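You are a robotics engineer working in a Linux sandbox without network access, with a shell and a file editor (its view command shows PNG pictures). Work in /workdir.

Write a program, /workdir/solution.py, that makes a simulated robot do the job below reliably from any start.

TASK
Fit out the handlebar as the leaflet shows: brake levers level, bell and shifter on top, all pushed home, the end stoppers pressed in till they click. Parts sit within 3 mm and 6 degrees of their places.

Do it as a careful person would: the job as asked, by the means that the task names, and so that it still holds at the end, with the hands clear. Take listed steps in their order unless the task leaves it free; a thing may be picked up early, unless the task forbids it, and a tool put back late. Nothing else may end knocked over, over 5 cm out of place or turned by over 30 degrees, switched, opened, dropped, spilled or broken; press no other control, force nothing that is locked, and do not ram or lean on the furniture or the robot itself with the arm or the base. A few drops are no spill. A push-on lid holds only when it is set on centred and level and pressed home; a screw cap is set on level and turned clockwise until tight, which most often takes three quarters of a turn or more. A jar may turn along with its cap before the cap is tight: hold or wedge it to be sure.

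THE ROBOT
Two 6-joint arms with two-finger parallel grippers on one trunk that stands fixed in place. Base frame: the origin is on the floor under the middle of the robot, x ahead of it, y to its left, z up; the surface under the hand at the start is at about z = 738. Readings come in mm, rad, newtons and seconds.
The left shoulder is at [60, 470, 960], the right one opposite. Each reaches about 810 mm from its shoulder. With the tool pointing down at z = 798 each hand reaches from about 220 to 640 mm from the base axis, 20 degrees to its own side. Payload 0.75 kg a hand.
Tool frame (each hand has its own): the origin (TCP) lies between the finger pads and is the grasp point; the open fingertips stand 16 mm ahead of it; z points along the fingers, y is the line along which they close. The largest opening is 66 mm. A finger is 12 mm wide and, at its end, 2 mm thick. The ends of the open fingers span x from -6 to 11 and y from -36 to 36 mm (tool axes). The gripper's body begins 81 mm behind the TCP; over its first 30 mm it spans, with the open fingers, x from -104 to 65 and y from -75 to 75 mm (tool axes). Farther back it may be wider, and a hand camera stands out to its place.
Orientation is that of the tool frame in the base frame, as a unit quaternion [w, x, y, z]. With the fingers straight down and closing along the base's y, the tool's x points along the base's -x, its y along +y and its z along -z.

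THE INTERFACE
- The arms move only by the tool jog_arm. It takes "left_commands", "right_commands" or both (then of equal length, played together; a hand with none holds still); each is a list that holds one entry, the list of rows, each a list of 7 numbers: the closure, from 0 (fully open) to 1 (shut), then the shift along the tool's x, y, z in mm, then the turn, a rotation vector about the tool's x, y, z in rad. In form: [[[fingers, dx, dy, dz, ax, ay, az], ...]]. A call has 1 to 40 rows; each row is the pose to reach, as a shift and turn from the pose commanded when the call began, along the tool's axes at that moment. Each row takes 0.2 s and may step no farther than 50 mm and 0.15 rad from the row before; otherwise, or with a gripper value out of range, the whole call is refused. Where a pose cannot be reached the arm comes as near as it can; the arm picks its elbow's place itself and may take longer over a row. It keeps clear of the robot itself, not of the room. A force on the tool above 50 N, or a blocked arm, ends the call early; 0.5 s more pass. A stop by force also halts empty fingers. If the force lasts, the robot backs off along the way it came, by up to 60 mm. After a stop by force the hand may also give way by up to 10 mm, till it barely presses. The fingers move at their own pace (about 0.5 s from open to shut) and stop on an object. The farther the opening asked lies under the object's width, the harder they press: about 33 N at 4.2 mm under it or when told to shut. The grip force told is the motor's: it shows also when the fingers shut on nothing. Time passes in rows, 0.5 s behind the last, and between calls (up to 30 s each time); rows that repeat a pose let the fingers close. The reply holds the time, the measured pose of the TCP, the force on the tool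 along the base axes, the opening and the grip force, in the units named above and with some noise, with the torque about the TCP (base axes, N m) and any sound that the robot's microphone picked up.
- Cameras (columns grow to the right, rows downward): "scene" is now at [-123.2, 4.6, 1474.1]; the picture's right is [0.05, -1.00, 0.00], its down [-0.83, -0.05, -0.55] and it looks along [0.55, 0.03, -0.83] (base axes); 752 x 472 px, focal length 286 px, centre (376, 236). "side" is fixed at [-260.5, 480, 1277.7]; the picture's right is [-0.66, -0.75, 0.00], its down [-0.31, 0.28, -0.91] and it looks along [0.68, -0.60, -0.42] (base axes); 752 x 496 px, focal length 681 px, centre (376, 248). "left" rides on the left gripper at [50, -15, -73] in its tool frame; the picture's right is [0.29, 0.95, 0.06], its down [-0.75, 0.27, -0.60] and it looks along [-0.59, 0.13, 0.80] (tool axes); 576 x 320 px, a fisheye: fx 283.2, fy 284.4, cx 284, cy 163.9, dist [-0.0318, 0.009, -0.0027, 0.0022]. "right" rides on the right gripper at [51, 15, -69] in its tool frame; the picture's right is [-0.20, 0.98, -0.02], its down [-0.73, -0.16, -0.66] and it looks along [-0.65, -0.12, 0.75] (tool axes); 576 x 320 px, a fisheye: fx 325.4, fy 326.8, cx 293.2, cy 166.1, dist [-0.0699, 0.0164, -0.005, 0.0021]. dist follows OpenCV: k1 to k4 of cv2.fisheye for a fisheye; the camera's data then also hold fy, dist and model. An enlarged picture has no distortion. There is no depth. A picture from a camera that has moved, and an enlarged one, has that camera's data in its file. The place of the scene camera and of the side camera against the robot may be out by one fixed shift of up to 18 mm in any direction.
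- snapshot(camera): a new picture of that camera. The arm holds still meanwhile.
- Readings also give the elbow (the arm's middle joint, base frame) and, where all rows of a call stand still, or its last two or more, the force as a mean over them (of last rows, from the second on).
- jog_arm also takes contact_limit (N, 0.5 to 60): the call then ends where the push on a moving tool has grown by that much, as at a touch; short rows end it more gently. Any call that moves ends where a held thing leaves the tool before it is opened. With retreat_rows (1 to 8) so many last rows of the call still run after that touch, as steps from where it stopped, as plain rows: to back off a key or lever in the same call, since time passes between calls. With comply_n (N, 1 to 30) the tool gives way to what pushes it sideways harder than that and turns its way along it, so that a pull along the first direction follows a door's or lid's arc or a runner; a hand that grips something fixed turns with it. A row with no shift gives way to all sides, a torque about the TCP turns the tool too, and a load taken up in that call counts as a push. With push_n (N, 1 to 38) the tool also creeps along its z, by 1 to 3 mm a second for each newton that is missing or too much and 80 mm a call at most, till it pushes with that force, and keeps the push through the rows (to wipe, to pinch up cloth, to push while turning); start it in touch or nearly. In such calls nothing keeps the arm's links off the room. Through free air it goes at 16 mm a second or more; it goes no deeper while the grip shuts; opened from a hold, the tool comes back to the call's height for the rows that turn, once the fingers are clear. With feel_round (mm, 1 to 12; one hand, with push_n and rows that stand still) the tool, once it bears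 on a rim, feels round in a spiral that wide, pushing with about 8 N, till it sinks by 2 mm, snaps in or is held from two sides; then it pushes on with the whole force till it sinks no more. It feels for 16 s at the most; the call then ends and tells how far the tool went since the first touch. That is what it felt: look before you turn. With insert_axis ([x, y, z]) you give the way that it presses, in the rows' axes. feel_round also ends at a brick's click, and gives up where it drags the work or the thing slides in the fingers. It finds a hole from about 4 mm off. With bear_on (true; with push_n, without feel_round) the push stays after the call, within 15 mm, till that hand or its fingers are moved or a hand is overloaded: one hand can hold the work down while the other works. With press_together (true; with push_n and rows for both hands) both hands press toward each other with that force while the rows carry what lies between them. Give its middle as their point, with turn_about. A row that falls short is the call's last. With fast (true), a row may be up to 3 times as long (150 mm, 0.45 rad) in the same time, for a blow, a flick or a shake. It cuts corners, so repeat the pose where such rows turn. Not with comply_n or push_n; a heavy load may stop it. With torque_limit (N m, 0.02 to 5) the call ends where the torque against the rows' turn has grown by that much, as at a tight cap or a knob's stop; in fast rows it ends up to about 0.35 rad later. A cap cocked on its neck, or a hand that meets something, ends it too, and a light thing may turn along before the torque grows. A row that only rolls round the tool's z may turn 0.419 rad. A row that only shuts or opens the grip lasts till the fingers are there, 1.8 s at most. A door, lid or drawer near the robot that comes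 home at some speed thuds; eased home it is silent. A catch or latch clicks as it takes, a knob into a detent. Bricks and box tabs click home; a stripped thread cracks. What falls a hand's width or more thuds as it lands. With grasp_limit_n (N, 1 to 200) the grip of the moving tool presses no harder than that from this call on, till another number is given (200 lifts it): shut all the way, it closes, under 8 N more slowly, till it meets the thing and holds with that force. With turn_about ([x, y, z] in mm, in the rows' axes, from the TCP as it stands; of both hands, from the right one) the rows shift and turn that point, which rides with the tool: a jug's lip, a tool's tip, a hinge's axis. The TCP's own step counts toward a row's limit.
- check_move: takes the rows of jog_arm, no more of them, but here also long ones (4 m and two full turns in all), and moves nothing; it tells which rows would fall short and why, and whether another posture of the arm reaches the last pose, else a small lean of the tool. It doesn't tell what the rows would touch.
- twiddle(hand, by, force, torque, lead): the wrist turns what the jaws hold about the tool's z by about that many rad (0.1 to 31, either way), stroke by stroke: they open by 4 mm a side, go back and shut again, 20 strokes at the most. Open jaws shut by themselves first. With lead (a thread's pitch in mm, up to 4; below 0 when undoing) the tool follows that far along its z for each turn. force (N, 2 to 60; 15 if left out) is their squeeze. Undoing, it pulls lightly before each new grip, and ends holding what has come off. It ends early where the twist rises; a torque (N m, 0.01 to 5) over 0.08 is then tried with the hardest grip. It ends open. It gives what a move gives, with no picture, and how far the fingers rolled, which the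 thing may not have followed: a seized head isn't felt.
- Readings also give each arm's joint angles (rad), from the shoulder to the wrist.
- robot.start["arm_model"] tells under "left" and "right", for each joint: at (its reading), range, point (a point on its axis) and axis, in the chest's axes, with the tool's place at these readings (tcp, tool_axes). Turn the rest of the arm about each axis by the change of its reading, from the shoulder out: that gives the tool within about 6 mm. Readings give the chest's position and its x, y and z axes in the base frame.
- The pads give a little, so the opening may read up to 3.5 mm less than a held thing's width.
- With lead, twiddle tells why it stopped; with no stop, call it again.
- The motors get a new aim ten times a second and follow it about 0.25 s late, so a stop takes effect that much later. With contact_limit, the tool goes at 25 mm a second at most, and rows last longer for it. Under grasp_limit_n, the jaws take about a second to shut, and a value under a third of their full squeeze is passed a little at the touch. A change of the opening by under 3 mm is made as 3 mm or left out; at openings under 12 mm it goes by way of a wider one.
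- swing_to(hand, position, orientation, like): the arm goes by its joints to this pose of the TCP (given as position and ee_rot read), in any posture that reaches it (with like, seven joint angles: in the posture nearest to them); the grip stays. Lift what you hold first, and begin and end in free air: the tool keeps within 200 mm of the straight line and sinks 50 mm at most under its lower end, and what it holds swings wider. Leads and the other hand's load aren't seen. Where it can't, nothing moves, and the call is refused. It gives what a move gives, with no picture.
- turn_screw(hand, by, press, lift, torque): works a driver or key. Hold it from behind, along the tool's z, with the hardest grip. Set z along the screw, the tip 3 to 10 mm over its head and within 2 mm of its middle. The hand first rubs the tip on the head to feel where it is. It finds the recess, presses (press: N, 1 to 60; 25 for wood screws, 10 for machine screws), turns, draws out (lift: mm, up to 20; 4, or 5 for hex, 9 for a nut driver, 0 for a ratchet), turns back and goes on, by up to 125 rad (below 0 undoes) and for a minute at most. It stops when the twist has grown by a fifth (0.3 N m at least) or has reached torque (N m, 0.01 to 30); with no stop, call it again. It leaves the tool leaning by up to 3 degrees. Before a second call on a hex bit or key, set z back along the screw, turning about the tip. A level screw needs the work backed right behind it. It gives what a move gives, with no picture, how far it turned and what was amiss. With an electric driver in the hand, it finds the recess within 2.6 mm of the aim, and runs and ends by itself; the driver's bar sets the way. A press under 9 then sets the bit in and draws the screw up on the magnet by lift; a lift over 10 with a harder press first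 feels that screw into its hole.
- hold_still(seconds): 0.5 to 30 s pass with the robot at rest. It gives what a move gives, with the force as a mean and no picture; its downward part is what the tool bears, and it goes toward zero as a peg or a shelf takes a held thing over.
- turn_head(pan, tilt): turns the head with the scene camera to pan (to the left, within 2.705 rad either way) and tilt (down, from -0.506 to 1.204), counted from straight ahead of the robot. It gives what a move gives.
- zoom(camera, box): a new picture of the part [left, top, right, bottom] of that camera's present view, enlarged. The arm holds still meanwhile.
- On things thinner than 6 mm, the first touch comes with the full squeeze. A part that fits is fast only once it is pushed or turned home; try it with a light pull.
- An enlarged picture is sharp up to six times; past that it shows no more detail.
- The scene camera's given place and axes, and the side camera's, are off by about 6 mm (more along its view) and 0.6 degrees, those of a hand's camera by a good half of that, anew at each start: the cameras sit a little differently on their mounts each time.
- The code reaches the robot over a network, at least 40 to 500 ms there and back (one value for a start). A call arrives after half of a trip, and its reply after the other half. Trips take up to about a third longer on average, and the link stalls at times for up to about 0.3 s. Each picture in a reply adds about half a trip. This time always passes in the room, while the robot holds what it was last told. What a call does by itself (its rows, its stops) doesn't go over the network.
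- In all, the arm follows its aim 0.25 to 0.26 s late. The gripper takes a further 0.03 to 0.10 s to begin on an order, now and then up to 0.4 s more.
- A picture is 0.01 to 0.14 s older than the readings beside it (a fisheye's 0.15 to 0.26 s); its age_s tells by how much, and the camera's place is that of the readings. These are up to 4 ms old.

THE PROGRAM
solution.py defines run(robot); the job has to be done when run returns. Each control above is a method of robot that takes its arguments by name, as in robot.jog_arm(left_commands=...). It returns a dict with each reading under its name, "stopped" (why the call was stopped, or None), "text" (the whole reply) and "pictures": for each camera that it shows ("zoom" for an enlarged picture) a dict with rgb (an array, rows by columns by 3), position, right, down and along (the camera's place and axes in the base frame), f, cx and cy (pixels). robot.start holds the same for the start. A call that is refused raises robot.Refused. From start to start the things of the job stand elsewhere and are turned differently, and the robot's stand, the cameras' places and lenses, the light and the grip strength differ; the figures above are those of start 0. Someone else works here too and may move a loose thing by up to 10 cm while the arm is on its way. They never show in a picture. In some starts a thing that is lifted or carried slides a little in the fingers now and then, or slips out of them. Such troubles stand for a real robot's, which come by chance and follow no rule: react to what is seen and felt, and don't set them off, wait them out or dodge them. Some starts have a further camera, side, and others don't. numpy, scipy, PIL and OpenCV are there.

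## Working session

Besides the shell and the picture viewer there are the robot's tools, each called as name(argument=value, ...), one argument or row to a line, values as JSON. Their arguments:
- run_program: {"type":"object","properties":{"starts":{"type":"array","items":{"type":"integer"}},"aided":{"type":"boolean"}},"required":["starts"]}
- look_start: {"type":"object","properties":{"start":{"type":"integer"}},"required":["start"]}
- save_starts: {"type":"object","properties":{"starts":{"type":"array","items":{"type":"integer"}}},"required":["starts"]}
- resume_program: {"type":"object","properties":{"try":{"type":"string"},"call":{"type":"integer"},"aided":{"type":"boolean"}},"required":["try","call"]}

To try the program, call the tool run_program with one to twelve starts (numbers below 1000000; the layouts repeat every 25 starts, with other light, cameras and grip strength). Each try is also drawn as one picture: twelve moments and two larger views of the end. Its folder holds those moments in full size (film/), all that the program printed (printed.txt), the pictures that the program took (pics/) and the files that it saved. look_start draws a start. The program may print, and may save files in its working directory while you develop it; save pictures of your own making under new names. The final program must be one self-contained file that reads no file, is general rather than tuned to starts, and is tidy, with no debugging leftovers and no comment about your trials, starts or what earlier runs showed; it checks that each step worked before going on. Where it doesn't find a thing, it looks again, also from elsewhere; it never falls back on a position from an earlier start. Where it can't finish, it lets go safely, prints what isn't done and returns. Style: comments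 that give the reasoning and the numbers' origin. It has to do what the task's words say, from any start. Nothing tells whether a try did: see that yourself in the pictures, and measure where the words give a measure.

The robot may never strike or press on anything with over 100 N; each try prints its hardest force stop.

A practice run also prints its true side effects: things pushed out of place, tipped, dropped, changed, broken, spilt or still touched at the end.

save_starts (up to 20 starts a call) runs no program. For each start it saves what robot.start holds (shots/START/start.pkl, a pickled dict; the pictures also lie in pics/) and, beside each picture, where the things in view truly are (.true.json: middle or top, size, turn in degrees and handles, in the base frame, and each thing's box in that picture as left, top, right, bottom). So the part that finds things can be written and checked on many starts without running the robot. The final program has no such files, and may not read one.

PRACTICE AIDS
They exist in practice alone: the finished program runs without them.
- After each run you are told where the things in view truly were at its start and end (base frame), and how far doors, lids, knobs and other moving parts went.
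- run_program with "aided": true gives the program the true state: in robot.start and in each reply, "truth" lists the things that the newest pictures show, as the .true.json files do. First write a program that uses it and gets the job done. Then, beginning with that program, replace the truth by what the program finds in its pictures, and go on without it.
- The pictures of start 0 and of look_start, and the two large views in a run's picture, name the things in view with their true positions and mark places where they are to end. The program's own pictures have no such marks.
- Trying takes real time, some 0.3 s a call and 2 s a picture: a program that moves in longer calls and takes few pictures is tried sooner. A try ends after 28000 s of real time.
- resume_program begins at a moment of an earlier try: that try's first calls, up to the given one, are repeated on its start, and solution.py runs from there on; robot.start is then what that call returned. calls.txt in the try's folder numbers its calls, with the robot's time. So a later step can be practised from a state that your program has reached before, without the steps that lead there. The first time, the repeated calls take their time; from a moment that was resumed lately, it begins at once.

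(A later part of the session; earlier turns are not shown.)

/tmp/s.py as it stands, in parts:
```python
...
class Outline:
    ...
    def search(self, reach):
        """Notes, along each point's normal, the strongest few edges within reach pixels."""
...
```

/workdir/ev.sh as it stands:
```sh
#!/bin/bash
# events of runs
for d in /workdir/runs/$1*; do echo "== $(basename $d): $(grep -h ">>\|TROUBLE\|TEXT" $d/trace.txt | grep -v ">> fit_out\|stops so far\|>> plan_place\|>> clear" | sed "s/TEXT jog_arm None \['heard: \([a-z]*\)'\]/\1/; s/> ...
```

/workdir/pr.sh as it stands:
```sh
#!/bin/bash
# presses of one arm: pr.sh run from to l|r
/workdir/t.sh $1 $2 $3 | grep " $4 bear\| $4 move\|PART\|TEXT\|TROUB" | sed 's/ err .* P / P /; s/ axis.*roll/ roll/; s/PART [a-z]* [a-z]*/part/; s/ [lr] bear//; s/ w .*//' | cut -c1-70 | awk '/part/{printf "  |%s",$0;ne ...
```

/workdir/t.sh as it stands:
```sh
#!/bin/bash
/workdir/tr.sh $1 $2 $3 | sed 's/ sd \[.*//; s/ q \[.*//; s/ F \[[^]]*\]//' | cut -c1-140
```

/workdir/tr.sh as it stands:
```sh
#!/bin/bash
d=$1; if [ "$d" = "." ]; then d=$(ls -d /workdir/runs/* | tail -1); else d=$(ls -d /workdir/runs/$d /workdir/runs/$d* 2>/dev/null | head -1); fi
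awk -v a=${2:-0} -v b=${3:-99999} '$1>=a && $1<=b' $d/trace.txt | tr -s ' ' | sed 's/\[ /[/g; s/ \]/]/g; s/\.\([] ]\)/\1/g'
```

run_program(
  starts=[30,31,33,34,35,36,37,38,39,40,41,42],
)

```text
start 30: the program ran to its end; ended at 892 s after 452 calls; force stops 0; side effects: none; picture: runs/038_start30/film.png
truly, at the start (base frame, mm): grip collar middle [322.0, 70.0, 781.0], turned 1.0 degrees; handlebar grip middle [320.0, 168.0, 781.0], turned -179.0 degrees; grip collar middle [327.0, -154.0, 781.0], turned 1.0 degrees; handlebar grip middle [330.0, -252.0, 781.0], turned -179.0 degrees; brake lever middle [425.0, 149.0, 786.0], turned 6.0 degrees; bicycle bell middle [389.0, 25.0, 788.0], turned 1.0 degrees; bar end stopper middle [324.0, 1.0, 781.0], turned 1.0 degrees; brake lever middle [433.0, -228.0, 786.0], turned -3.0 degrees; thumb shifter middle [392.0, -126.0, 783.0], turned 1.0 degrees; bar end stopper middle [326.0, -84.0, 781.0], turned 1.0 degrees; handlebar stand middle [507.0, -38.0, 828.0], turned -89.0 degrees; handlebar board middle [437.0, -39.0, 761.0], turned -89.0 degrees
truly, at the end (base frame, mm): grip collar middle [525.0, 79.0, 874.0], turned 1.0 degrees; handlebar grip middle [524.0, 134.0, 874.0], turned -179.0 degrees; grip collar middle [529.0, -154.0, 874.0], turned 1.0 degrees; handlebar grip middle [529.0, -209.0, 874.0], turned -179.0 degrees; brake lever middle [551.0, 86.0, 874.0], turned 1.0 degrees; bicycle bell middle [521.0, 67.0, 885.0], turned 1.0 degrees; bar end stopper middle [523.0, 181.0, 874.0], turned 1.0 degrees; brake lever middle [555.0, -159.0, 874.0], turned 1.0 degrees; thumb shifter middle [518.0, -142.0, 880.0], turned 1.0 degrees; bar end stopper middle [530.0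, -256.0, 874.0], turned 1.0 degrees; yellow cycling jersey middle [547.0, -540.0, 781.0], its own corners (two of the hem, then the upper outer ends) [[573.0, -600.0, 747.0], [525.0, -551.0, 747.0], [556.0, -434.0, 747.0], [586.0, -515.0, 747.0]], the middle of its top edge [569.0, -524.0, 823.0], 17% lying open
The handlebar is fitted out.

start 31: the program ran to its end; ended at 826 s after 424 calls; force stops 0; side effects: none; picture: runs/038_start31/film.png
truly, at the start (base frame, mm): grip collar middle [266.0, 168.0, 773.0], turned 9.0 degrees; handlebar grip middle [250.0, 270.0, 773.0], turned -171.0 degrees; grip collar middle [303.0, -67.0, 773.0], turned 9.0 degrees; handlebar grip middle [319.0, -169.0, 773.0], turned -171.0 degrees; brake lever middle [360.0, 253.0, 776.0], turned 5.0 degrees; bicycle bell middle [341.0, 108.0, 779.0], turned 8.0 degrees; bar end stopper middle [277.0, 95.0, 773.0], turned 9.0 degrees; brake lever middle [424.0, -130.0, 777.0], turned 5.0 degrees; thumb shifter middle [357.0, -8.0, 775.0], turned 9.0 degrees; bar end stopper middle [291.0, 6.0, 773.0], turned 9.0 degrees; handlebar stand middle [475.0, 81.0, 822.0], turned -81.0 degrees; handlebar board middle [402.0, 69.0, 751.0], turned -81.0 degrees; rusty bearing middle [602.0, 308.0, 759.0], turned 99.0 degrees
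truly, at the end (base frame, mm): grip collar middle [474.0, 206.0, 870.0], turned 10.0 degrees; handlebar grip middle [464.0, 263.0, 870.0], turned -170.0 degrees; grip collar middle [516.0, -37.0, 870.0], turned 10.0 degrees; handlebar grip middle [526.0, -95.0, 870.0], turned -170.0 degrees; brake lever middle [501.0, 216.0, 871.0], turned 10.0 degrees; bicycle bell middle [472.0, 192.0, 882.0], turned 10.0 degrees; bar end stopper middle [456.0, 312.0, 871.0], turned 10.0 degrees; brake lever middle [545.0, -38.0, 871.0], turned 10.0 degrees; thumb shifter middle [503.0, -26.0, 877.0], turned 10.0 degrees; bar end stopper middle [535.0, -144.0, 871.0], turned 10.0 degrees; yellow cycling jersey middle [577.0, -413.0, 770.0], its own corners (two of the hem, then the upper outer ends) [[611.0, -469.0, 737.0], [557.0, -426.0, 737.0], [572.0, -307.0, 737.0], [613.0, -383.0, 736.0]], the middle of its top edge [596.0, -394.0, 812.0], 17% lying open; rusty bearing middle [602.0, 308.0, 759.0], turned 99.0 degrees; scrap tray middle [632.0, 418.0, 748.0], turned -80.0 degrees; folded yellow jersey middle [529.0, -678.0, 767.0], turned -80.0 degrees
The handlebar is fitted out.

start 33: the program ran to its end; ended at 882 s after 453 calls; force stops 0; side effects: none; picture: runs/038_start33/film.png
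truly, at the start (base frame, mm): grip collar middle [335.0, 123.0, 768.0], turned -6.0 degrees; handlebar grip middle [345.0, 222.0, 768.0], turned 174.0 degrees; grip collar middle [312.0, -105.0, 768.0], turned -6.0 degrees; handlebar grip middle [302.0, -205.0, 768.0], turned 174.0 degrees; brake lever middle [448.0, 190.0, 773.0], turned -2.0 degrees; bicycle bell middle [397.0, 69.0, 775.0], turned -6.0 degrees; bar end stopper middle [328.0, 52.0, 768.0], turned -6.0 degrees; brake lever middle [410.0, -194.0, 773.0], turned -10.0 degrees; thumb shifter middle [377.0, -64.0, 770.0], turned -6.0 degrees; bar end stopper middle [319.0, -34.0, 768.0], turned -6.0 degrees; handlebar stand middle [508.0, -10.0, 816.0], turned -96.0 degrees; handlebar board middle [437.0, -3.0, 748.0], turned -96.0 degrees
truly, at the end (base frame, mm): grip collar middle [538.0, 107.0, 863.0], turned -5.0 degrees; handlebar grip middle [543.0, 163.0, 863.0], turned 175.0 degrees; grip collar middle [517.0, -130.0, 863.0], turned -5.0 degrees; handlebar grip middle [512.0, -186.0, 863.0], turned 175.0 degrees; brake lever middle [565.0, 110.0, 863.0], turned -5.0 degrees; bicycle bell middle [532.0, 95.0, 874.0], turned -5.0 degrees; bar end stopper middle [547.0, 211.0, 863.0], turned -5.0 degrees; brake lever middle [543.0, -138.0, 863.0], turned -5.0 degrees; thumb shifter middle [507.0, -117.0, 869.0], turned -5.0 degrees; bar end stopper middle [507.0, -234.0, 863.0], turned -5.0 degrees; yellow cycling jersey middle [485.0, -514.0, 767.0], its own corners (two of the hem, then the upper outer ends) [[503.0, -576.0, 734.0], [461.0, -521.0, 734.0], [506.0, -410.0, 734.0], [526.0, -494.0, 733.0]], the middle of its top edge [508.0, -500.0, 809.0], 17% lying open
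left bell, attempt 1: it is not home
left collar, attempt 1: it is not home
The handlebar is fitted out.

start 34: the program ran to its end; ended at 1477 s after 710 calls; force stops 0; side effects: none; picture: runs/038_start34/film.png
truly, at the start (base frame, mm): grip collar middle [327.0, 131.0, 784.0], turned 4.0 degrees; handlebar grip middle [320.0, 234.0, 784.0], turned -176.0 degrees; grip collar middle [343.0, -105.0, 784.0], turned 4.0 degrees; handlebar grip middle [350.0, -209.0, 784.0], turned -176.0 degrees; brake lever middle [431.0, 219.0, 788.0], turned 8.0 degrees; bicycle bell middle [400.0, 86.0, 790.0], turned 4.0 degrees; bar end stopper middle [332.0, 57.0, 784.0], turned 4.0 degrees; brake lever middle [458.0, -178.0, 788.0], turned 0.0 degrees; thumb shifter middle [402.0, -52.0, 785.0], turned 4.0 degrees; bar end stopper middle [338.0, -32.0, 784.0], turned 4.0 degrees; handlebar board middle [453.0, 21.0, 762.0], turned -86.0 degrees; handlebar stand middle [527.0, 26.0, 833.0], turned -86.0 degrees
truly, at the end (base frame, mm): grip collar middle [536.0, 137.0, 881.0], turned 4.0 degrees; handlebar grip middle [532.0, 195.0, 881.0], turned -176.0 degrees; grip collar middle [555.0, -108.0, 881.0], turned 5.0 degrees; handlebar grip middle [560.0, -166.0, 881.0], turned -175.0 degrees; brake lever middle [563.0, 145.0, 882.0], turned 4.0 degrees; bicycle bell middle [533.0, 124.0, 893.0], turned 4.0 degrees; bar end stopper middle [528.0, 244.0, 882.0], turned 4.0 degrees; brake lever middle [583.0, -112.0, 881.0], turned 4.0 degrees; thumb shifter middle [543.0, -96.0, 888.0], turned 4.0 degrees; bar end stopper middle [564.0, -216.0, 882.0], turned 4.0 degrees; yellow cycling jersey middle [586.0, -475.0, 781.0], its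 own corners (two of the hem, then the upper outer ends) [[615.0, -533.0, 748.0], [565.0, -486.0, 748.0], [590.0, -369.0, 748.0], [624.0, -448.0, 747.0]], the middle of its top edge [607.0, -458.0, 823.0], 17% lying open
left lever, attempt 1: this grasp does not push it home
right lever, attempt 1: it is not where it should be
right lever, attempt 3: this grasp does not push it home
The handlebar is fitted out.

start 35: the program ran to its end; ended at 1010 s after 525 calls; force stops 0; side effects: none; picture: runs/038_start35/film.png
truly, at the start (base frame, mm): grip collar middle [286.0, 63.0, 775.0], turned 14.0 degrees; handlebar grip middle [262.0, 162.0, 775.0], turned -166.0 degrees; grip collar middle [340.0, -164.0, 775.0], turned 14.0 degrees; handlebar grip middle [364.0, -264.0, 775.0], turned -166.0 degrees; brake lever middle [373.0, 166.0, 779.0], turned 18.0 degrees; bicycle bell middle [364.0, 32.0, 781.0], turned 14.0 degrees; bar end stopper middle [303.0, -8.0, 775.0], turned 14.0 degrees; brake lever middle [464.0, -217.0, 779.0], turned 9.0 degrees; thumb shifter middle [404.0, -126.0, 777.0], turned 12.0 degrees; bar end stopper middle [323.0, -94.0, 775.0], turned 14.0 degrees; handlebar stand middle [498.0, -6.0, 824.0], turned -76.0 degrees; handlebar board middle [427.0, -23.0, 754.0], turned -76.0 degrees; rusty bearing middle [607.0, 231.0, 762.0], turned 104.0 degrees; scrap tray middle [582.0, 346.0, 751.0], turned -35.0 degrees
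truly, at the end (base frame, mm): grip collar middle [488.0, 115.0, 871.0], turned 14.0 degrees; handlebar grip middle [474.0, 171.0, 871.0], turned -166.0 degrees; grip collar middle [546.0, -121.0, 871.0], turned 14.0 degrees; handlebar grip middle [559.0, -176.0, 871.0], turned -166.0 degrees; brake lever middle [513.0, 127.0, 871.0], turned 14.0 degrees; bicycle bell middle [486.0, 102.0, 883.0], turned 14.0 degrees; bar end stopper middle [462.0, 218.0, 871.0], turned 14.0 degrees; brake lever middle [574.0, -120.0, 872.0], turned 14.0 degrees; thumb shifter middle [532.0, -111.0, 878.0], turned 14.0 degrees; bar end stopper middle [571.0, -224.0, 871.0], turned 14.0 degrees; scrap tray middle [582.0, 346.0, 751.0], turned -35.0 degrees; yellow cycling jersey middle [640.0, -490.0, 773.0], its own corners (two of the hem, then the upper outer ends) [[678.0, -543.0, 739.0], [621.0, -505.0, 739.0], [626.0, -385.0, 739.0], [673.0, -457.0, 739.0]], the middle of its top edge [657.0, -470.0, 815.0], 17% lying open; rusty bearing middle [607.0, 231.0, 762.0], turned 104.0 degrees
left lever, attempt 1: this grasp does not push it home
right grip, attempt 1: stopped in row 8 (right hand): the held thing left the tool; the commanded pose is now the measured one
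The handlebar is fitted out.

start 36: the program ran to its end; ended at 1941 s after 890 calls; force stops 0; side effects: none; picture: runs/038_start36/film.png
truly, at the start (base frame, mm): grip collar middle [324.0, 150.0, 776.0], turned -7.0 degrees; handlebar grip middle [343.0, 246.0, 776.0], turned 169.0 degrees; grip collar middle [283.0, -69.0, 776.0], turned -11.0 degrees; handlebar grip middle [265.0, -164.0, 776.0], turned 169.0 degrees; brake lever middle [433.0, 193.0, 777.0], turned -11.0 degrees; bicycle bell middle [380.0, 92.0, 782.0], turned -11.0 degrees; bar end stopper middle [312.0, 82.0, 776.0], turned -11.0 degrees; brake lever middle [370.0, -163.0, 780.0], turned -15.0 degrees; thumb shifter middle [349.0, -34.0, 778.0], turned -11.0 degrees; bar end stopper middle [296.0, -1.0, 776.0], turned -11.0 degrees; handlebar stand middle [481.0, 7.0, 823.0], turned -101.0 degrees; handlebar board middle [413.0, 20.0, 756.0], turned -101.0 degrees; handlebar leaflet middle [740.0, -140.0, 879.0], turned -96.0 degrees
truly, at the end (base frame, mm): grip collar middle [531.0, 128.0, 868.0], turned -9.0 degrees; handlebar grip middle [539.0, 183.0, 868.0], turned -9.0 degrees; grip collar middle [495.0, -100.0, 868.0], turned -9.0 degrees; handlebar grip middle [486.0, -154.0, 868.0], turned 171.0 degrees; brake lever middle [557.0, 130.0, 868.0], turned -9.0 degrees; bicycle bell middle [525.0, 117.0, 879.0], turned -9.0 degrees; bar end stopper middle [842.0, 344.0, 752.0], turned 47.0 degrees; brake lever middle [520.0, -110.0, 868.0], turned -9.0 degrees; thumb shifter middle [486.0, -87.0, 874.0], turned -9.0 degrees; bar end stopper middle [303.0, -1.0, 776.0], turned -11.0 degrees; yellow cycling jersey middle [416.0, -493.0,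 776.0], its own corners (two of the hem, then the upper outer ends) [[429.0, -557.0, 742.0], [392.0, -499.0, 742.0], [446.0, -391.0, 742.0], [459.0, -477.0, 742.0]], the middle of its top edge [440.0, -482.0, 818.0], 17% lying open; folded yellow jersey middle [281.0, -726.0, 772.0], turned -100.0 degrees; folded yellow jersey middle [290.0, -724.0, 751.0], turned -102.0 degrees
left stopper, attempt 1: it does not click
left stopper, attempt 2: it does not click
left stopper, attempt 3: it does not click
left stopper, attempt 4: the handlebar is not to be seen
left stopper, attempt 5: the handlebar is not to be seen
left stopper, attempt 6: the handlebar is not to be seen
left stopper, attempt 7: the handlebar is not to be seen
left stopper, attempt 8: it does not click
left stopper, attempt 9: it does not click
left stopper, attempt 10: it does not click
Not mounted: left stopper, right stopper.

start 37: the program ran to its end; ended at 839 s after 442 calls; force stops 0; side effects: none; picture: runs/038_start37/film.png
truly, at the start (base frame, mm): grip collar middle [251.0, 170.0, 772.0], turned 8.0 degrees; handlebar grip middle [236.0, 271.0, 772.0], turned -172.0 degrees; grip collar middle [284.0, -63.0, 772.0], turned 8.0 degrees; handlebar grip middle [298.0, -165.0, 772.0], turned -172.0 degrees; brake lever middle [348.0, 264.0, 777.0], turned 12.0 degrees; bicycle bell middle [319.0, 154.0, 779.0], turned -7.0 degrees; bar end stopper middle [261.0, 97.0, 772.0], turned 8.0 degrees; brake lever middle [403.0, -127.0, 777.0], turned 4.0 degrees; thumb shifter middle [339.0, -6.0, 774.0], turned 8.0 degrees; bar end stopper middle [274.0, 9.0, 772.0], turned 8.0 degrees; handlebar stand middle [456.0, 80.0, 821.0], turned -82.0 degrees;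 handlebar board middle [384.0, 70.0, 751.0], turned -82.0 degrees; rusty bearing middle [587.0, 306.0, 759.0], turned 98.0 degrees; scrap tray middle [588.0, 412.0, 749.0], turned -82.0 degrees
truly, at the end (base frame, mm): grip collar middle [459.0, 204.0, 869.0], turned 8.0 degrees; handlebar grip middle [450.0, 261.0, 869.0], turned -172.0 degrees; grip collar middle [495.0, -38.0, 869.0], turned 8.0 degrees; handlebar grip middle [503.0, -95.0, 869.0], turned -172.0 degrees; brake lever middle [485.0, 214.0, 869.0], turned 8.0 degrees; bicycle bell middle [456.0, 190.0, 881.0], turned 8.0 degrees; bar end stopper middle [443.0, 309.0, 869.0], turned 8.0 degrees; brake lever middle [523.0, -40.0, 869.0], turned 8.0 degrees; thumb shifter middle [482.0, -27.0, 876.0], turned 8.0 degrees; bar end stopper middle [510.0, -144.0, 869.0], turned 8.0 degrees; yellow cycling jersey middle [552.0, -415.0, 770.0], its own corners (two of the hem, then the upper outer ends) [[585.0, -471.0, 737.0], [531.0, -428.0, 737.0], [548.0, -309.0, 737.0], [588.0, -385.0, 736.0]], the middle of its top edge [571.0, -396.0, 812.0], 17% lying open; scrap tray middle [588.0, 412.0, 749.0], turned -82.0 degrees; rusty bearing middle [587.0, 306.0, 759.0], turned 98.0 degrees; folded yellow jersey middle [500.0, -679.0, 766.0], turned -81.0 degrees; folded yellow jersey middle [508.0, -673.0, 746.0], turned -83.0 degrees
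The handlebar is fitted out.

start 38: the program ran to its end; ended at 1476 s after 704 calls; force stops 0; side effects: none; picture: runs/038_start38/film.png
truly, at the start (base frame, mm): grip collar middle [300.0, 194.0, 781.0], turned 0.0 degrees; handlebar grip middle [300.0, 292.0, 781.0], turned -180.0 degrees; grip collar middle [300.0, -31.0, 781.0], turned 0.0 degrees; handlebar grip middle [301.0, -130.0, 781.0], turned -180.0 degrees; brake lever middle [404.0, 271.0, 785.0], turned 4.0 degrees; bicycle bell middle [355.0, 122.0, 787.0], turned 11.0 degrees; bar end stopper middle [300.0, 124.0, 781.0], turned 0.0 degrees; brake lever middle [405.0, -108.0, 785.0], turned -4.0 degrees; thumb shifter middle [367.0, -11.0, 782.0], turned 10.0 degrees; bar end stopper middle [300.0, 38.0, 781.0], turned 0.0 degrees; handlebar stand middle [483.0, 81.0, 828.0], turned -90.0 degrees; handlebar board middle [413.0, 81.0, 760.0], turned -90.0 degrees
truly, at the end (base frame, mm): grip collar middle [506.0, 197.0, 873.0], turned 0.0 degrees; handlebar grip middle [506.0, 253.0, 873.0], turned 180.0 degrees; grip collar middle [504.0, -36.0, 873.0], turned 0.0 degrees; handlebar grip middle [504.0, -92.0, 873.0], turned 180.0 degrees; brake lever middle [532.0, 203.0, 874.0], turned 0.0 degrees; bicycle bell middle [502.0, 185.0, 885.0], turned 0.0 degrees; bar end stopper middle [506.0, 300.0, 874.0], turned 0.0 degrees; brake lever middle [531.0, -42.0, 874.0], turned 0.0 degrees; thumb shifter middle [494.0, -24.0, 880.0], turned 0.0 degrees; bar end stopper middle [504.0, -139.0, 874.0], turned 0.0 degrees; yellow cycling jersey middle [512.0, -422.0, 780.0], its own corners (two of the hem, then the upper outer ends) [[537.0, -482.0, 747.0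], [490.0, -432.0, 747.0], [523.0, -317.0, 747.0], [551.0, -398.0, 746.0]], the middle of its top edge [534.0, -406.0, 822.0], 17% lying open; folded yellow jersey middle [424.0, -677.0, 776.0], turned -89.0 degrees; folded yellow jersey middle [432.0, -672.0, 756.0], turned -91.0 degrees; scrap tray middle [648.0, 390.0, 758.0], turned -102.0 degrees; rusty bearing middle [647.0, 287.0, 769.0], turned 90.0 degrees; handlebar stand middle [486.0, 81.0, 828.0], turned -90.0 degrees
left lever, attempt 1: something keeps the fingers from it
left lever, attempt 2: something keeps the fingers from it
left bell, attempt 1: it sticks
left bell, attempt 2: it sticks
left bell, attempt 3: it sticks
The handlebar is fitted out.

start 39: the program ran to its end; ended at 976 s after 412 calls; force stops 0; side effects: none; picture: runs/038_start39/film.png
truly, at the start (base frame, mm): grip collar middle [354.0, 131.0, 766.0], turned 1.0 degrees; handlebar grip middle [351.0, 229.0, 766.0], turned -179.0 degrees; grip collar middle [359.0, -94.0, 766.0], turned 1.0 degrees; handlebar grip middle [362.0, -192.0, 766.0], turned -179.0 degrees; brake lever middle [456.0, 210.0, 771.0], turned 6.0 degrees; bicycle bell middle [422.0, 63.0, 773.0], turned -11.0 degrees; bar end stopper middle [356.0, 61.0, 766.0], turned 1.0 degrees; brake lever middle [465.0, -167.0, 771.0], turned -3.0 degrees; thumb shifter middle [413.0, -22.0, 768.0], turned -4.0 degrees; bar end stopper middle [358.0, -24.0, 766.0], turned 2.0 degrees; handlebar stand middle [539.0, 23.0, 813.0], turned -89.0 degrees; handlebar board middle [469.0, 21.0, 746.0], turned -89.0 degrees
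truly, at the end (base frame, mm): grip collar middle [555.0, 140.0, 859.0], turned 2.0 degrees; handlebar grip middle [553.0, 195.0, 859.0], turned -178.0 degrees; grip collar middle [561.0, -93.0, 859.0], turned 2.0 degrees; handlebar grip middle [563.0, -148.0, 859.0], turned -178.0 degrees; brake lever middle [581.0, 146.0, 859.0], turned 2.0 degrees; bicycle bell middle [551.0, 128.0, 870.0], turned 2.0 degrees; bar end stopper middle [552.0, 242.0, 859.0], turned 2.0 degrees; brake lever middle [588.0, -98.0, 859.0], turned 2.0 degrees; thumb shifter middle [550.0, -81.0, 865.0], turned 2.0 degrees; bar end stopper middle [564.0, -195.0, 859.0], turned 2.0 degrees; yellow cycling jersey middle [580.0, -480.0, 766.0], its own corners (two of the hem, then the upper outer ends) [[606.0, -539.0, 732.0], [558.0, -490.0, 732.0], [588.0, -374.0, 732.0], [619.0, -454.0, 732.0]], the middle of its top edge [601.0, -463.0, 808.0], 17% lying open
The handlebar is fitted out.

start 40: the program ran to its end; ended at 915 s after 461 calls; force stops 0; side effects: none; picture: runs/038_start40/film.png
truly, at the start (base frame, mm): grip collar middle [340.0, 178.0, 778.0], turned -8.0 degrees; handlebar grip middle [354.0, 281.0, 778.0], turned 172.0 degrees; grip collar middle [306.0, -57.0, 778.0], turned -8.0 degrees; handlebar grip middle [292.0, -160.0, 778.0], turned 172.0 degrees; brake lever middle [460.0, 243.0, 782.0], turned -4.0 degrees; bicycle bell middle [403.0, 141.0, 785.0], turned -13.0 degrees; bar end stopper middle [329.0, 105.0, 778.0], turned -8.0 degrees; brake lever middle [404.0, -153.0, 782.0], turned -12.0 degrees; thumb shifter middle [375.0, -17.0, 780.0], turned -8.0 degrees; bar end stopper middle [317.0, 16.0, 778.0], turned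 -8.0 degrees; handlebar stand middle [514.0, 33.0, 828.0], turned -98.0 degrees; handlebar board middle [441.0, 44.0, 756.0], turned -98.0 degrees
truly, at the end (base frame, mm): grip collar middle [552.0, 153.0, 876.0], turned -8.0 degrees; handlebar grip middle [561.0, 211.0, 876.0], turned 172.0 degrees; grip collar middle [517.0, -91.0, 876.0], turned -8.0 degrees; handlebar grip middle [509.0, -149.0, 876.0], turned 172.0 degrees; brake lever middle [581.0, 155.0, 876.0], turned -8.0 degrees; bicycle bell middle [546.0, 141.0, 887.0], turned -8.0 degrees; bar end stopper middle [568.0, 260.0, 876.0], turned -8.0 degrees; brake lever middle [544.0, -101.0, 876.0], turned -8.0 degrees; thumb shifter middle [508.0, -77.0, 882.0], turned -8.0 degrees; bar end stopper middle [502.0, -198.0, 876.0], turned -8.0 degrees; yellow cycling jersey middle [467.0, -469.0, 776.0], its own corners (two of the hem, then the upper outer ends) [[483.0, -532.0, 742.0], [444.0, -475.0, 742.0], [493.0, -366.0, 742.0], [510.0, -450.0, 742.0]], the middle of its top edge [491.0, -456.0, 817.0], 17% lying open; folded yellow jersey middle [343.0, -708.0, 772.0], turned -97.0 degrees; folded yellow jersey middle [352.0, -705.0, 751.0], turned -99.0 degrees
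The handlebar is fitted out.

start 41: the program ran to its end; ended at 839 s after 425 calls; force stops 0; side effects: none; picture: runs/038_start41/film.png
truly, at the start (base frame, mm): grip collar middle [335.0, 135.0, 770.0], turned -4.0 degrees; handlebar grip middle [342.0, 234.0, 770.0], turned 176.0 degrees; grip collar middle [318.0, -91.0, 770.0], turned -4.0 degrees; handlebar grip middle [311.0, -190.0, 770.0], turned 176.0 degrees; brake lever middle [446.0, 204.0, 774.0], turned 0.0 degrees; bicycle bell middle [398.0, 83.0, 776.0], turned -4.0 degrees; bar end stopper middle [330.0, 65.0, 770.0], turned -4.0 degrees; brake lever middle [417.0, -176.0, 774.0], turned -9.0 degrees; thumb shifter middle [381.0, -48.0, 772.0], turned -4.0 degrees; bar end stopper middle [323.0, -21.0, 770.0], turned -4.0 degrees; handlebar stand middle [510.0, 8.0, 817.0], turned -94.0 degrees; handlebar board middle [439.0, 14.0, 749.0], turned -94.0 degrees; rusty bearing middle [689.0, 201.0, 758.0], turned 86.0 degrees
truly, at the end (base frame, mm): grip collar middle [538.0, 124.0, 863.0], turned -4.0 degrees; handlebar grip middle [542.0, 179.0, 863.0], turned 176.0 degrees; grip collar middle [521.0, -111.0, 863.0], turned -4.0 degrees; handlebar grip middle [517.0, -166.0, 863.0], turned 176.0 degrees; brake lever middle [565.0, 128.0, 863.0], turned -4.0 degrees; bicycle bell middle [533.0, 112.0, 874.0], turned -4.0 degrees; bar end stopper middle [545.0, 227.0, 864.0], turned -4.0 degrees; brake lever middle [547.0, -118.0, 864.0], turned -4.0 degrees; thumb shifter middle [511.0, -98.0, 870.0], turned -4.0 degrees; bar end stopper middle [514.0, -214.0, 864.0], turned -4.0 degrees; yellow cycling jersey middle [501.0, -496.0, 769.0], its own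 corners (two of the hem, then the upper outer ends) [[521.0, -558.0, 736.0], [478.0, -504.0, 736.0], [519.0, -391.0, 736.0], [542.0, -475.0, 735.0]], the middle of its top edge [523.0, -482.0, 811.0], 17% lying open
The handlebar is fitted out.

start 42: the program ran to its end; ended at 1295 s after 635 calls; force stops 0; side effects: none; picture: runs/038_start42/film.png
truly, at the start (base frame, mm): grip collar middle [298.0, 160.0, 779.0], turned 8.0 degrees; handlebar grip middle [285.0, 256.0, 779.0], turned -172.0 degrees; grip collar middle [329.0, -60.0, 779.0], turned 8.0 degrees; handlebar grip middle [343.0, -157.0, 779.0], turned -172.0 degrees; brake lever middle [390.0, 249.0, 784.0], turned 12.0 degrees; bicycle bell middle [370.0, 123.0, 786.0], turned 8.0 degrees; bar end stopper middle [308.0, 91.0, 779.0], turned 8.0 degrees; brake lever middle [442.0, -121.0, 784.0], turned 4.0 degrees; thumb shifter middle [381.0, -6.0, 781.0], turned 8.0 degrees; bar end stopper middle [320.0, 8.0, 779.0], turned 8.0 degrees; handlebar stand middle [493.0, 75.0, 826.0], turned -82.0 degrees; handlebar board middle [424.0, 65.0, 759.0], turned -82.0 degrees; rusty bearing middle [628.0, 301.0, 768.0], turned 98.0 degrees; scrap tray middle [667.0, 412.0, 757.0], turned -84.0 degrees
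truly, at the end (base frame, mm): grip collar middle [499.0, 195.0, 871.0], turned 10.0 degrees; handlebar grip middle [489.0, 250.0, 871.0], turned -170.0 degrees; grip collar middle [540.0, -32.0, 871.0], turned 10.0 degrees; handlebar grip middle [550.0, -86.0, 871.0], turned -170.0 degrees; brake lever middle [524.0, 206.0, 871.0], turned 10.0 degrees; bicycle bell middle [497.0, 183.0, 882.0], turned 10.0 degrees; bar end stopper middle [481.0, 295.0, 871.0], turned 10.0 degrees; brake lever middle [567.0, -33.0, 871.0], turned 10.0 degrees; thumb shifter middle [528.0, -22.0, 877.0], turned 10.0 degrees; bar end stopper middle [559.0, -131.0, 871.0], turned 10.0 degrees; yellow cycling jersey middle [592.0, -420.0, 779.0], its own corners (two of the hem, then the upper outer ends) [[625.0, -476.0, 746.0], [571.0, -433.0, 746.0], [588.0, -314.0, 746.0], [627.0, -391.0, 745.0]], the middle of its top edge [611.0, -401.0, 821.0], 17% lying open; rusty bearing middle [628.0, 301.0, 768.0], turned 98.0 degrees; folded yellow jersey middle [539.0, -684.0, 775.0], turned -81.0 degrees; scrap tray middle [667.0, 412.0, 757.0], turned -84.0 degrees
right lever, attempt 1: this grasp does not push it home
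right lever, attempt 2: this grasp does not push it home
The handlebar is fitted out.
```

```bash
cd /workdir && ./ev.sh 038_start36 40 | cut -c1-900; n=$(grep ">> mount left stopper" runs/038_start36/trace.txt | head -1 | cut -d' ' -f1); ./pr.sh 038_start36 $((n+14)) $((n+90)) l | cut -c1-130
```

```text
== 038_start36: 0 calibrate;22 l.lever;64 snap;76 r.lever;112 snap;124 l.bell;162 snap;174 r.shifter;215 snap;227 l.collar;260 r.collar;292 l.grip;307 wiggle l.grip;324 r.grip;354 l.stopper;383 wiggle l.stopper;396 press_stopper l.l.stopper;426 TROUBLE press_stopper it does not cl;426 TROUBLE mount it does not click;433 l.stopper;471 press_stopper l.l.stopper;501 TROUBLE press_stopper it does not cl;501 TROUBLE mount it does not click;508 l.stopper;547 press_stopper l.l.stopper;577 TROUBLE press_stopper it does not cl;577 TROUBLE mount it does not click;584 calibrate;612 l.stopper;614 TROUBLE mount the handlebar is not t;618 l.stopper;620 TROUBLE mount the handlebar is not t;624 l.stopper;626 TROUBLE mount the handlebar is not t;630 l.stopper;632 TROUBLE mount the handlebar is not t;636 calibrate;658 l.stopper;699 press_stopper l.l.stopper;729 TROUBLE press_stopper it does not cl;729 TRO

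368 l move at [-120.5 48.9 20.3] P [0 1 1]
369 l move at [-121.2 50.8 19.4] P [-2 5 5]
371 l move at [-118.2 49.9 68.6] P [-1 1 1]  |372 part [-213.3 46.8 -50.8] roll -0.2  |374 part [-4.2 283.6 2] roll 0.5
375 l move at [94.6 267.7 118.5] P [3 -1 -3]  |376 part [-0.4 264.7 -0.6] roll 0.4
377 l move at [95.7 264.1 118.2] P [-1 -1 -1]
378 l move at [96.6 262.6 117.1] P [-1 -1 2]
379 l move at [95 262.3 120] P [1 -1 0]
380 l move at [95.1 262.2 120.1] P [2 -1 -0]
381 l move at [95.3 262.2 120.1] P [2 -1 -3]
382 l move at [96.5 256.1 121.1] P [3 -4 -1]  |383 part [1.2 252.7 1.8] roll -0.1
385 l move at [94.6 249.8 118.5] P [-0 1 8]  |386 part [0.8 246.5 -0.6] roll 0.1
387 [-0 -2 -0] at [96.6 248.8 118.4] P [0 -3 -1]
388 [-0 -5 -0] at [95.9 246.9 118.6] P [0 -5 0]
390 [-0 -8 -0] at [95.1 240.2 118.5] P [-0 -6 0]  |391 part [0.2 238.7 0] roll -0.0
392 [-0 -0 -0] at [96 240.2 118.3] P [-1 0 2]
395 l move at [97.1 259.2 159.4] P [1 1 1]  |396 part [-0.3 246.9 -0.4] roll -0.1
398 l move at [95.5 265.8 115.2] P [-2 -0 -0]
399 [-0 -3 -0] at [95.6 263.8 115] P [-0 -3 1]
400 [-0 -5 -0] at [95.6 263.7 115.1] P [0 -6 -0]
402 [-0 -8 -0] at [96.4 265 115.9] P [1 -10 -2]
404 [-0 -11 -0] at [96.7 264.9 116] P [-0 -12 1]
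406 [-0 -14 -0] at [96.8 264.9 116] P [-1 -14 1]
408 [-0 -17 -0] at [96.8 264.9 116] P [-2 -17 3]
410 [-0 -20 -0] at [96.8 265 116] P [-1 -21 1]
412 [-0 -23 -0] at [96.9 265.1 116] P [-2 -23 3]
414 [-0 -26 -0] at [96.9 265.3 116.1] P [-2 -26 3]
416 [-0 -29 -0] at [94.8 247.5 123.8] P [-1 -22 -2]
417 [-0 -21 -0] at [94.6 247.4 124] P [2 -22 -3]
419 [-0 -11 -0] at [94.7 247.1 124.1] P [-1 -11 1]
421 [-0 -1 -0] at [94.8 247.5 124.1] P [1 -2 -1]
423 [-0 -0 -0] at [94.9 247.3 124.3] P [-1 0 -0]
425 l move at [94.7 259.6 125.2] P [-2 1 3]
426 l move at [94.7 274.9 168.7] P [-1 2 3]
426 TROUBLE press_stopper it does not click
426 TROUBLE mount it does not click
427 l move at [94.2 290.8 212.8] P [-2 2 4]  |435 part [0.1 234.1 -0.8] roll -0.1
441 l move at [94.8 246.3 132.5] P [2 -1 0]  |442 part [-0.1 230.1 -0.5] roll -0.1
443 l move at [95.1 242.1 132.2] P [-2 2 7]
444 l move at [95.5 234.5 118.6] P [0 -1 -2]
```

```bash
cd /workdir && python cs.py 360 4 038/36:386,391,396,435,442,614,660,700; ./t.sh 038_start36 391 397 | cut -c1-125
```

```text
391 fit stand 0.55 n121 [-0.6 -0.2 0.3] [-0 -0 0] chi 1.3
391 fit stand 0.54 n115 [-0.6 -0.3 0.3] [-0 -0 0.1] chi 0.8
391 fit stopper 0.57 n45 [0.1 1.1 0] [-0.1 0 -0.5] chi 0.8
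391 fit stopper 0.57 n45 [0.1 1.2 0] [-0.1 0 -1.1] chi 0.3
391 PART left stopper [0.2 238.7 0] axis [0.5 -0.1] roll -0.0
392 l bear [-0 -0 -0] at [96 240.2 118.3] err [0 -0.1 0] [0.1 -0.1 0] P [-1 0 2] w 27.4
393 r bear [-0 -0 -0] at [98 -198.5 111.7] err [0.6 -0.1 -0] [-0.1 -0.3 0.1] P [-2 -1 2] w 27.4
395 l move at [97.1 259.2 159.4] err [0.9 -0 0.1] [0 0.2 -0.1] P [1 1 1] w 41.3
396 fit stand 0.52 n189 [0.2 -0.8 0] [0 0.1 0.1] chi 0.7
396 fit stand 0.52 n187 [0.2 -1 0] [0 0.1 0.1] chi 0.6
396 fit stopper 0.38 n23 [-0.1 -0.6 -0.1] [0.3 0 0.2] chi 0.6
396 fit stopper 0.43 n27 [-0.2 8.3 -0.3] [-0.6 -0 0.8] chi 1.2
396 PART left stopper [-0.3 246.9 -0.4] axis [-0.8 -0.6] roll -0.1
396 >> press_stopper left left stopper
397 l travel at [97.2 274 117] err [1.9 -1.6 -1] [-0.1 -0.1 -0.3] P [1 -2 -6] w 0.0
```

View /workdir/v/o.png

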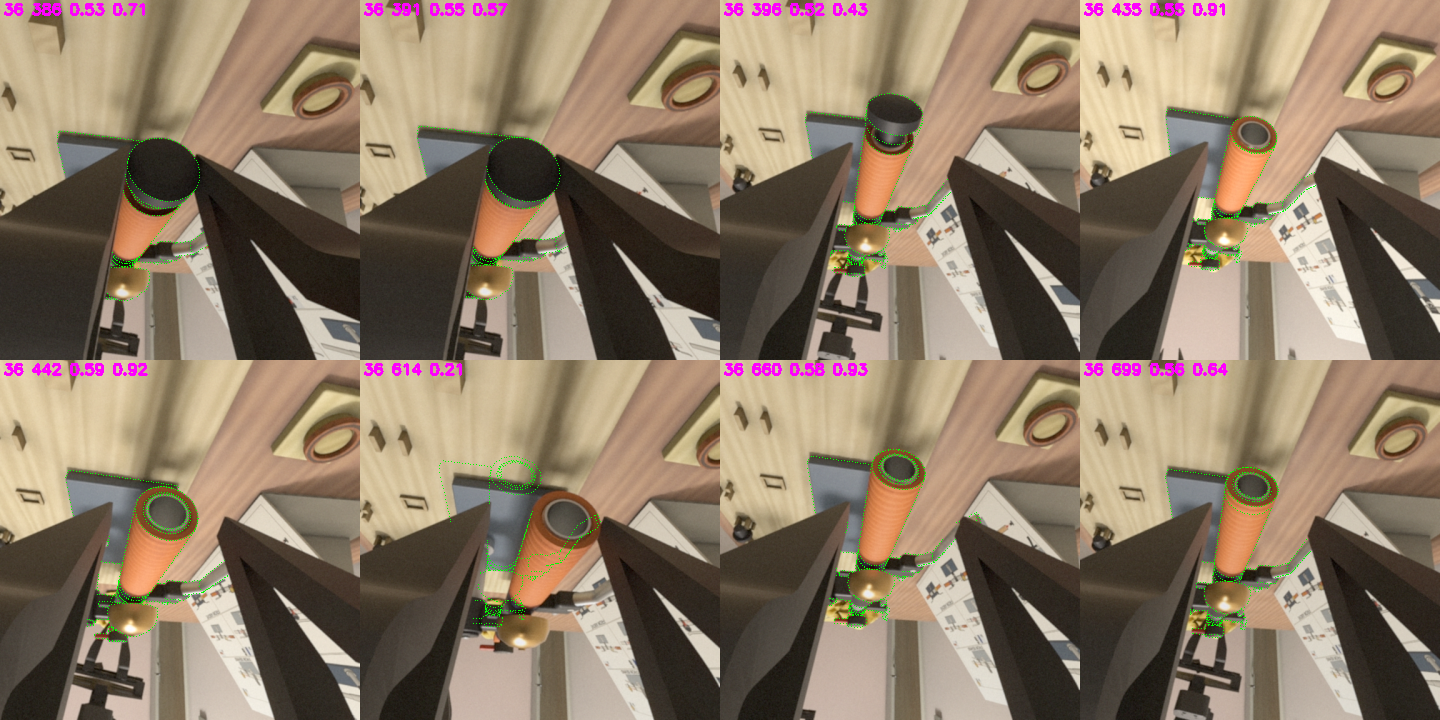

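```bash
cd /workdir && cat > dev/st2.py <<'EOF'
import sys,glob,re
for run in sorted(sum((glob.glob('/workdir/runs/'+a+'*') for a in sys.argv[1:]),[])):
    out=None;hy=0;f=0
    for l in open(run+'/trace.txt'):
        m=re.search(r'>> mount (\w+) stopper',l)
        if m:
            if out: print(out)
            s=m[1][0];out=run[-2:]+s;f=0
        if out is None: continue
        m=re.search(r' %s (bear \[([^]]*)\]|\w+) at \[([^]]*)\].* w (\S+)'%s,l)
        if m:
            hy=abs(float(m[3].split()[1]));w=float(m[4])
            if m[2]: f=abs(float(m[2].split()[1]))
        m=re.search(r'PART.*\[([^]]*)\] axis',l)
        if m:
            y=abs(float(m[1].split()[1]))
            if 260<y<270: out+=' d%.1f'%(hy-y)
            elif 200<y<260: out+=(' %dN %.1f/%.1f'%(f,y-238,hy-y) if f else '') if w<33 else ' FREE %.1f'%(y-238)
        if 'snap' in l: out+=' SNAP>%d'%f
        if 'wiggle' in l: out+=' w'
        if 'TROUBLE' in l or 'CHECKP' in l: print(out);out=None
EOF
python dev/st2.py 031 038 | grep -v "^36l$" | uniq
```

```text
25l d3.9 w w 8N 1.2/3.6 11N 1.3/3.2 14N 1.1/3.5 17N 1.1/3.4 20N 1.2/3.1 FREE 1.7 SNAP>14
25r d4.1 8N 3.6/4.6 11N 1.3/4.7 14N 1.2/4.5 SNAP>14 FREE 0.5
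27l d5.2 8N 2.5/5.5 SNAP>8 FREE -0.1
27r d3.6 w w 8N 1.2/4.0 11N 1.2/3.5 14N 1.1/4.0 SNAP>14 FREE 0.3
28l d4.8 w w 8N 0.7/5.0 11N 0.2/5.5 14N 0.2/5.1 17N 0.3/4.9 20N 0.4/4.9 FREE 1.8 SNAP>14
28r d4.9 SNAP>5 FREE 0.3
29l d5.2 8N -2.4/5.0 11N -1.6/3.7 14N -1.7/4.0 17N -1.8/3.9 SNAP>17 FREE 0.2
29r d5.7 8N 1.6/5.1 11N 1.6/4.8 14N 1.6/4.6 17N 1.8/4.5 SNAP>17 FREE 0.4
32l d3.3 w w w w w w
43l d4.0 8N 1.4/4.5 11N 0.5/3.8 14N 0.5/3.6 17N 0.7/3.3 20N 0.8/3.7 FREE 1.8 SNAP>17
43r d5.8 w w 8N 1.5/4.9 11N 1.5/4.7 14N 1.6/4.7 17N 1.5/4.7 SNAP>17 FREE 0.3
45l d4.1 8N 0.8/4.5 11N 0.6/3.8 14N 0.4/3.8 17N 0.2/3.4 20N 0.3/3.3 FREE 2.0 SNAP>14
45r d3.8 8N 2.6/3.8 11N 1.4/4.4 14N 1.3/3.6 SNAP>14 FREE 0.6
47l d4.8 8N 1.6/5.3 11N 1.4/4.6 14N 1.3/4.6 SNAP>14 FREE 0.1
47r d5.2 8N 1.7/4.7 11N 1.7/4.4 14N 1.6/4.5 17N 1.7/4.4 SNAP>17 FREE 0.4
49l d5.6 w w 8N 0.7/5.6 11N 1.0/5.0 14N 0.7/5.1 SNAP>14 FREE 0.0
49r d4.0 w w 8N 1.6/4.4 11N 1.2/4.3 14N 1.3/3.9 17N 1.3/4.0 20N 1.1/4.2 FREE 2.5 SNAP>14
30l d4.4 8N 0.5/3.9 11N 0.7/3.7 14N 0.4/3.9 SNAP>14 FREE 0.2
30r d4.0 8N 1.9/4.6 11N 1.5/4.4 14N 1.4/4.3 17N 1.5/4.0 20N 1.3/4.2 FREE 2.3 SNAP>14
31l d4.2 8N 4.6/4.4 11N 0.7/4.3 SNAP>11 FREE 0.0
31r d4.6 8N 1.1/4.5 11N 1.0/4.3 14N 1.0/4.1 17N 1.0/4.2 SNAP>17 FREE 0.1
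33l d4.5 8N 0.0/4.8 11N -0.4/4.7 14N -0.3/4.2 SNAP>14 FREE 0.2
33r d5.7 8N 1.5/5.1 11N 1.6/5.2 SNAP>11 FREE 0.6
34l d4.3 8N 1.2/4.1 11N 0.9/4.2 14N 0.6/4.1 17N 0.8/3.8 20N 1.0/3.6 FREE 2.0 SNAP>14
34r d4.0 w w 8N 1.4/4.4 11N 1.3/3.9 14N 1.2/4.0 SNAP>14 FREE 0.3
35l d4.3 8N 1.9/4.3 SNAP>8 FREE -0.1
35r d4.9 8N 1.5/4.7 SNAP>8 FREE 0.4
36l d3.0 w w 8N 0.7/1.5 FREE 8.9
36l FREE -3.9 FREE -7.9 8N -8.0/4.3 11N -8.3/5.3 14N -8.1/5.1 17N -8.1/5.2 20N -8.1/5.1 FREE -7.7
36l FREE -8.5 FREE -9.0 8N -8.2/4.9 11N -8.0/5.5 14N -8.1/5.6 17N -8.0/5.6 20N -8.0/5.5 FREE -7.7
36l FREE -8.3 FREE -6.4 8N -7.7/6.0 11N -7.5/4.5 14N -7.7/4.4 17N -7.5/4.2 20N -7.7/4.9 FREE -7.4
36l FREE -8.0 FREE -8.8 8N -8.1/4.4 11N -8.2/5.1 14N -8.2/5.2 17N -8.3/5.4 20N -8.2/5.1 FREE -7.6
36l FREE -8.2 FREE -9.0 8N -8.1/3.3 11N -8.2/3.7 14N -8.2/3.6 17N -8.2/3.6 20N -8.2/3.4 FREE -7.7
37l d4.5 8N 5.2/3.6 11N 0.1/4.5 14N -0.3/4.1 SNAP>14 FREE -0.1
37r d5.0 8N 1.5/4.7 11N 1.7/4.2 14N 1.8/4.0 17N 1.6/4.1 20N 1.4/4.2 SNAP>20 FREE 0.4
38l d3.3 w w 8N 0.9/4.3 11N 0.7/3.6 14N 0.7/3.6 17N 0.5/3.6 SNAP>17 FREE 1.5 SNAP>11
38r d4.5 w w w w w w d4.5 8N 2.5/4.3 11N 1.4/4.5 SNAP>11 FREE 0.4
39l d4.7 w w 8N 0.6/5.1 SNAP>8 FREE -0.1
39r d7.1 w w 8N 1.1/6.2 SNAP>8 FREE 0.1
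40l d3.1 8N 1.1/3.9 11N 0.6/3.9 14N 0.7/3.4 17N 0.6/3.4 20N 0.2/3.7 FREE 1.4 SNAP>14
40r d5.9 8N 1.7/6.5 11N 1.4/6.6 14N 1.4/6.0 SNAP>14 FREE 0.8
41l d3.6 8N -0.5/3.8 11N -1.1/3.6 14N -1.2/3.8 17N -1.2/3.4 SNAP>17 FREE -0.1
41r d5.1 w w SNAP>5 FREE 0.5
42l d4.9 8N -0.9/3.9 11N -1.7/4.2 14N -2.5/3.8 17N -2.7/3.4 20N -2.5/3.1 FREE 1.4 SNAP>17
42r d3.4 8N 1.7/4.0 11N 1.4/3.7 14N 1.6/3.4 17N 1.7/3.7 20N 1.6/3.7 FREE 1.6 SNAP>11
```

```bash
cd /workdir && ./t.sh 038_start36 584 602 | grep fit | cut -c1-100; python cs.py 300 5 038/36:588,590,592,594,596,598,600,602; n=$(grep ">> press_stopper" runs/038_start38/trace.txt | head -1 | cut -d' ' -f1); ./pr.sh 038_start38 $((n-14)) $((n+1)) l | cut -c1-130;  for r in runs/03[18]*; do grep "fit kit" $r/trace.txt | head -8 | awk '{printf "%s ",$4}'; echo; done | sort | head -6
```

```text
590 fit stand 0.84 n85 [-39.8 -27.9 -20.8] [0.9 2.9 0.7] chi 2.2
592 fit stand 0.25 n85 [18.8 29.5 2.9] [3.3 -0.4 -0.1] chi 3.8
594 fit stand 0.65 n66 [1.7 6.9 0.7] [-0.2 -0.1 0.4] chi 1.5
594 fit ? 0.47 n36 [0.4 2.5 -0.1] [0.2 0.1 -0.1] chi 1.1
596 fit stand 0.16 n14 [0.5 -0.4 -0.2] [0.1 0.2 -0.1] chi 0.7
596 fit ? 0.48 n35 [-0 -0 0] [0.1 0.1 -0] chi 0.5
598 fit stand 0.62 n87 [4.6 4.3 -2.3] [0.8 0.1 0] chi 3.5
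600 fit stand 0.22 n72 [9.2 2.3 -0.4] [0.7 -0.4 -0.1] chi 2.7
602 fit stand 0.94 n60 [0.9 -1.4 1.5] [-0.2 0 0] chi 1.5
602 fit ? 0.51 n40 [0 -0 -0] [0 0.1 -0.1] chi 0.4

611 [-0 -14 -0] at [95.4 242.3 118.5] P [-0 -14 2]  |612 part [-0.2 238.7 -0.1] roll 0.0
614 [-0 -17 -0] at [95.3 242.1 118.4] P [-0 -17 2]  |615 part [-0.1 238.5 -0.2] roll -0.0
616 TEXT jog_arm None ['heard: snap']
617 [-0 -12 -0] at [95.4 241.2 118.4] P [0 -12 2]
619 [-0 -2 -0] at [95.4 241.3 118.5] P [-0 -2 1]
620 TEXT jog_arm None ['heard: pop']
621 [-0 -0 -0] at [95.5 242.2 118.5] P [2 -1 -1]
624 l move at [96.7 259.1 161.3] P [-0 2 4]  |625 part [0.1 239.5 -0.2] roll 0.1
```

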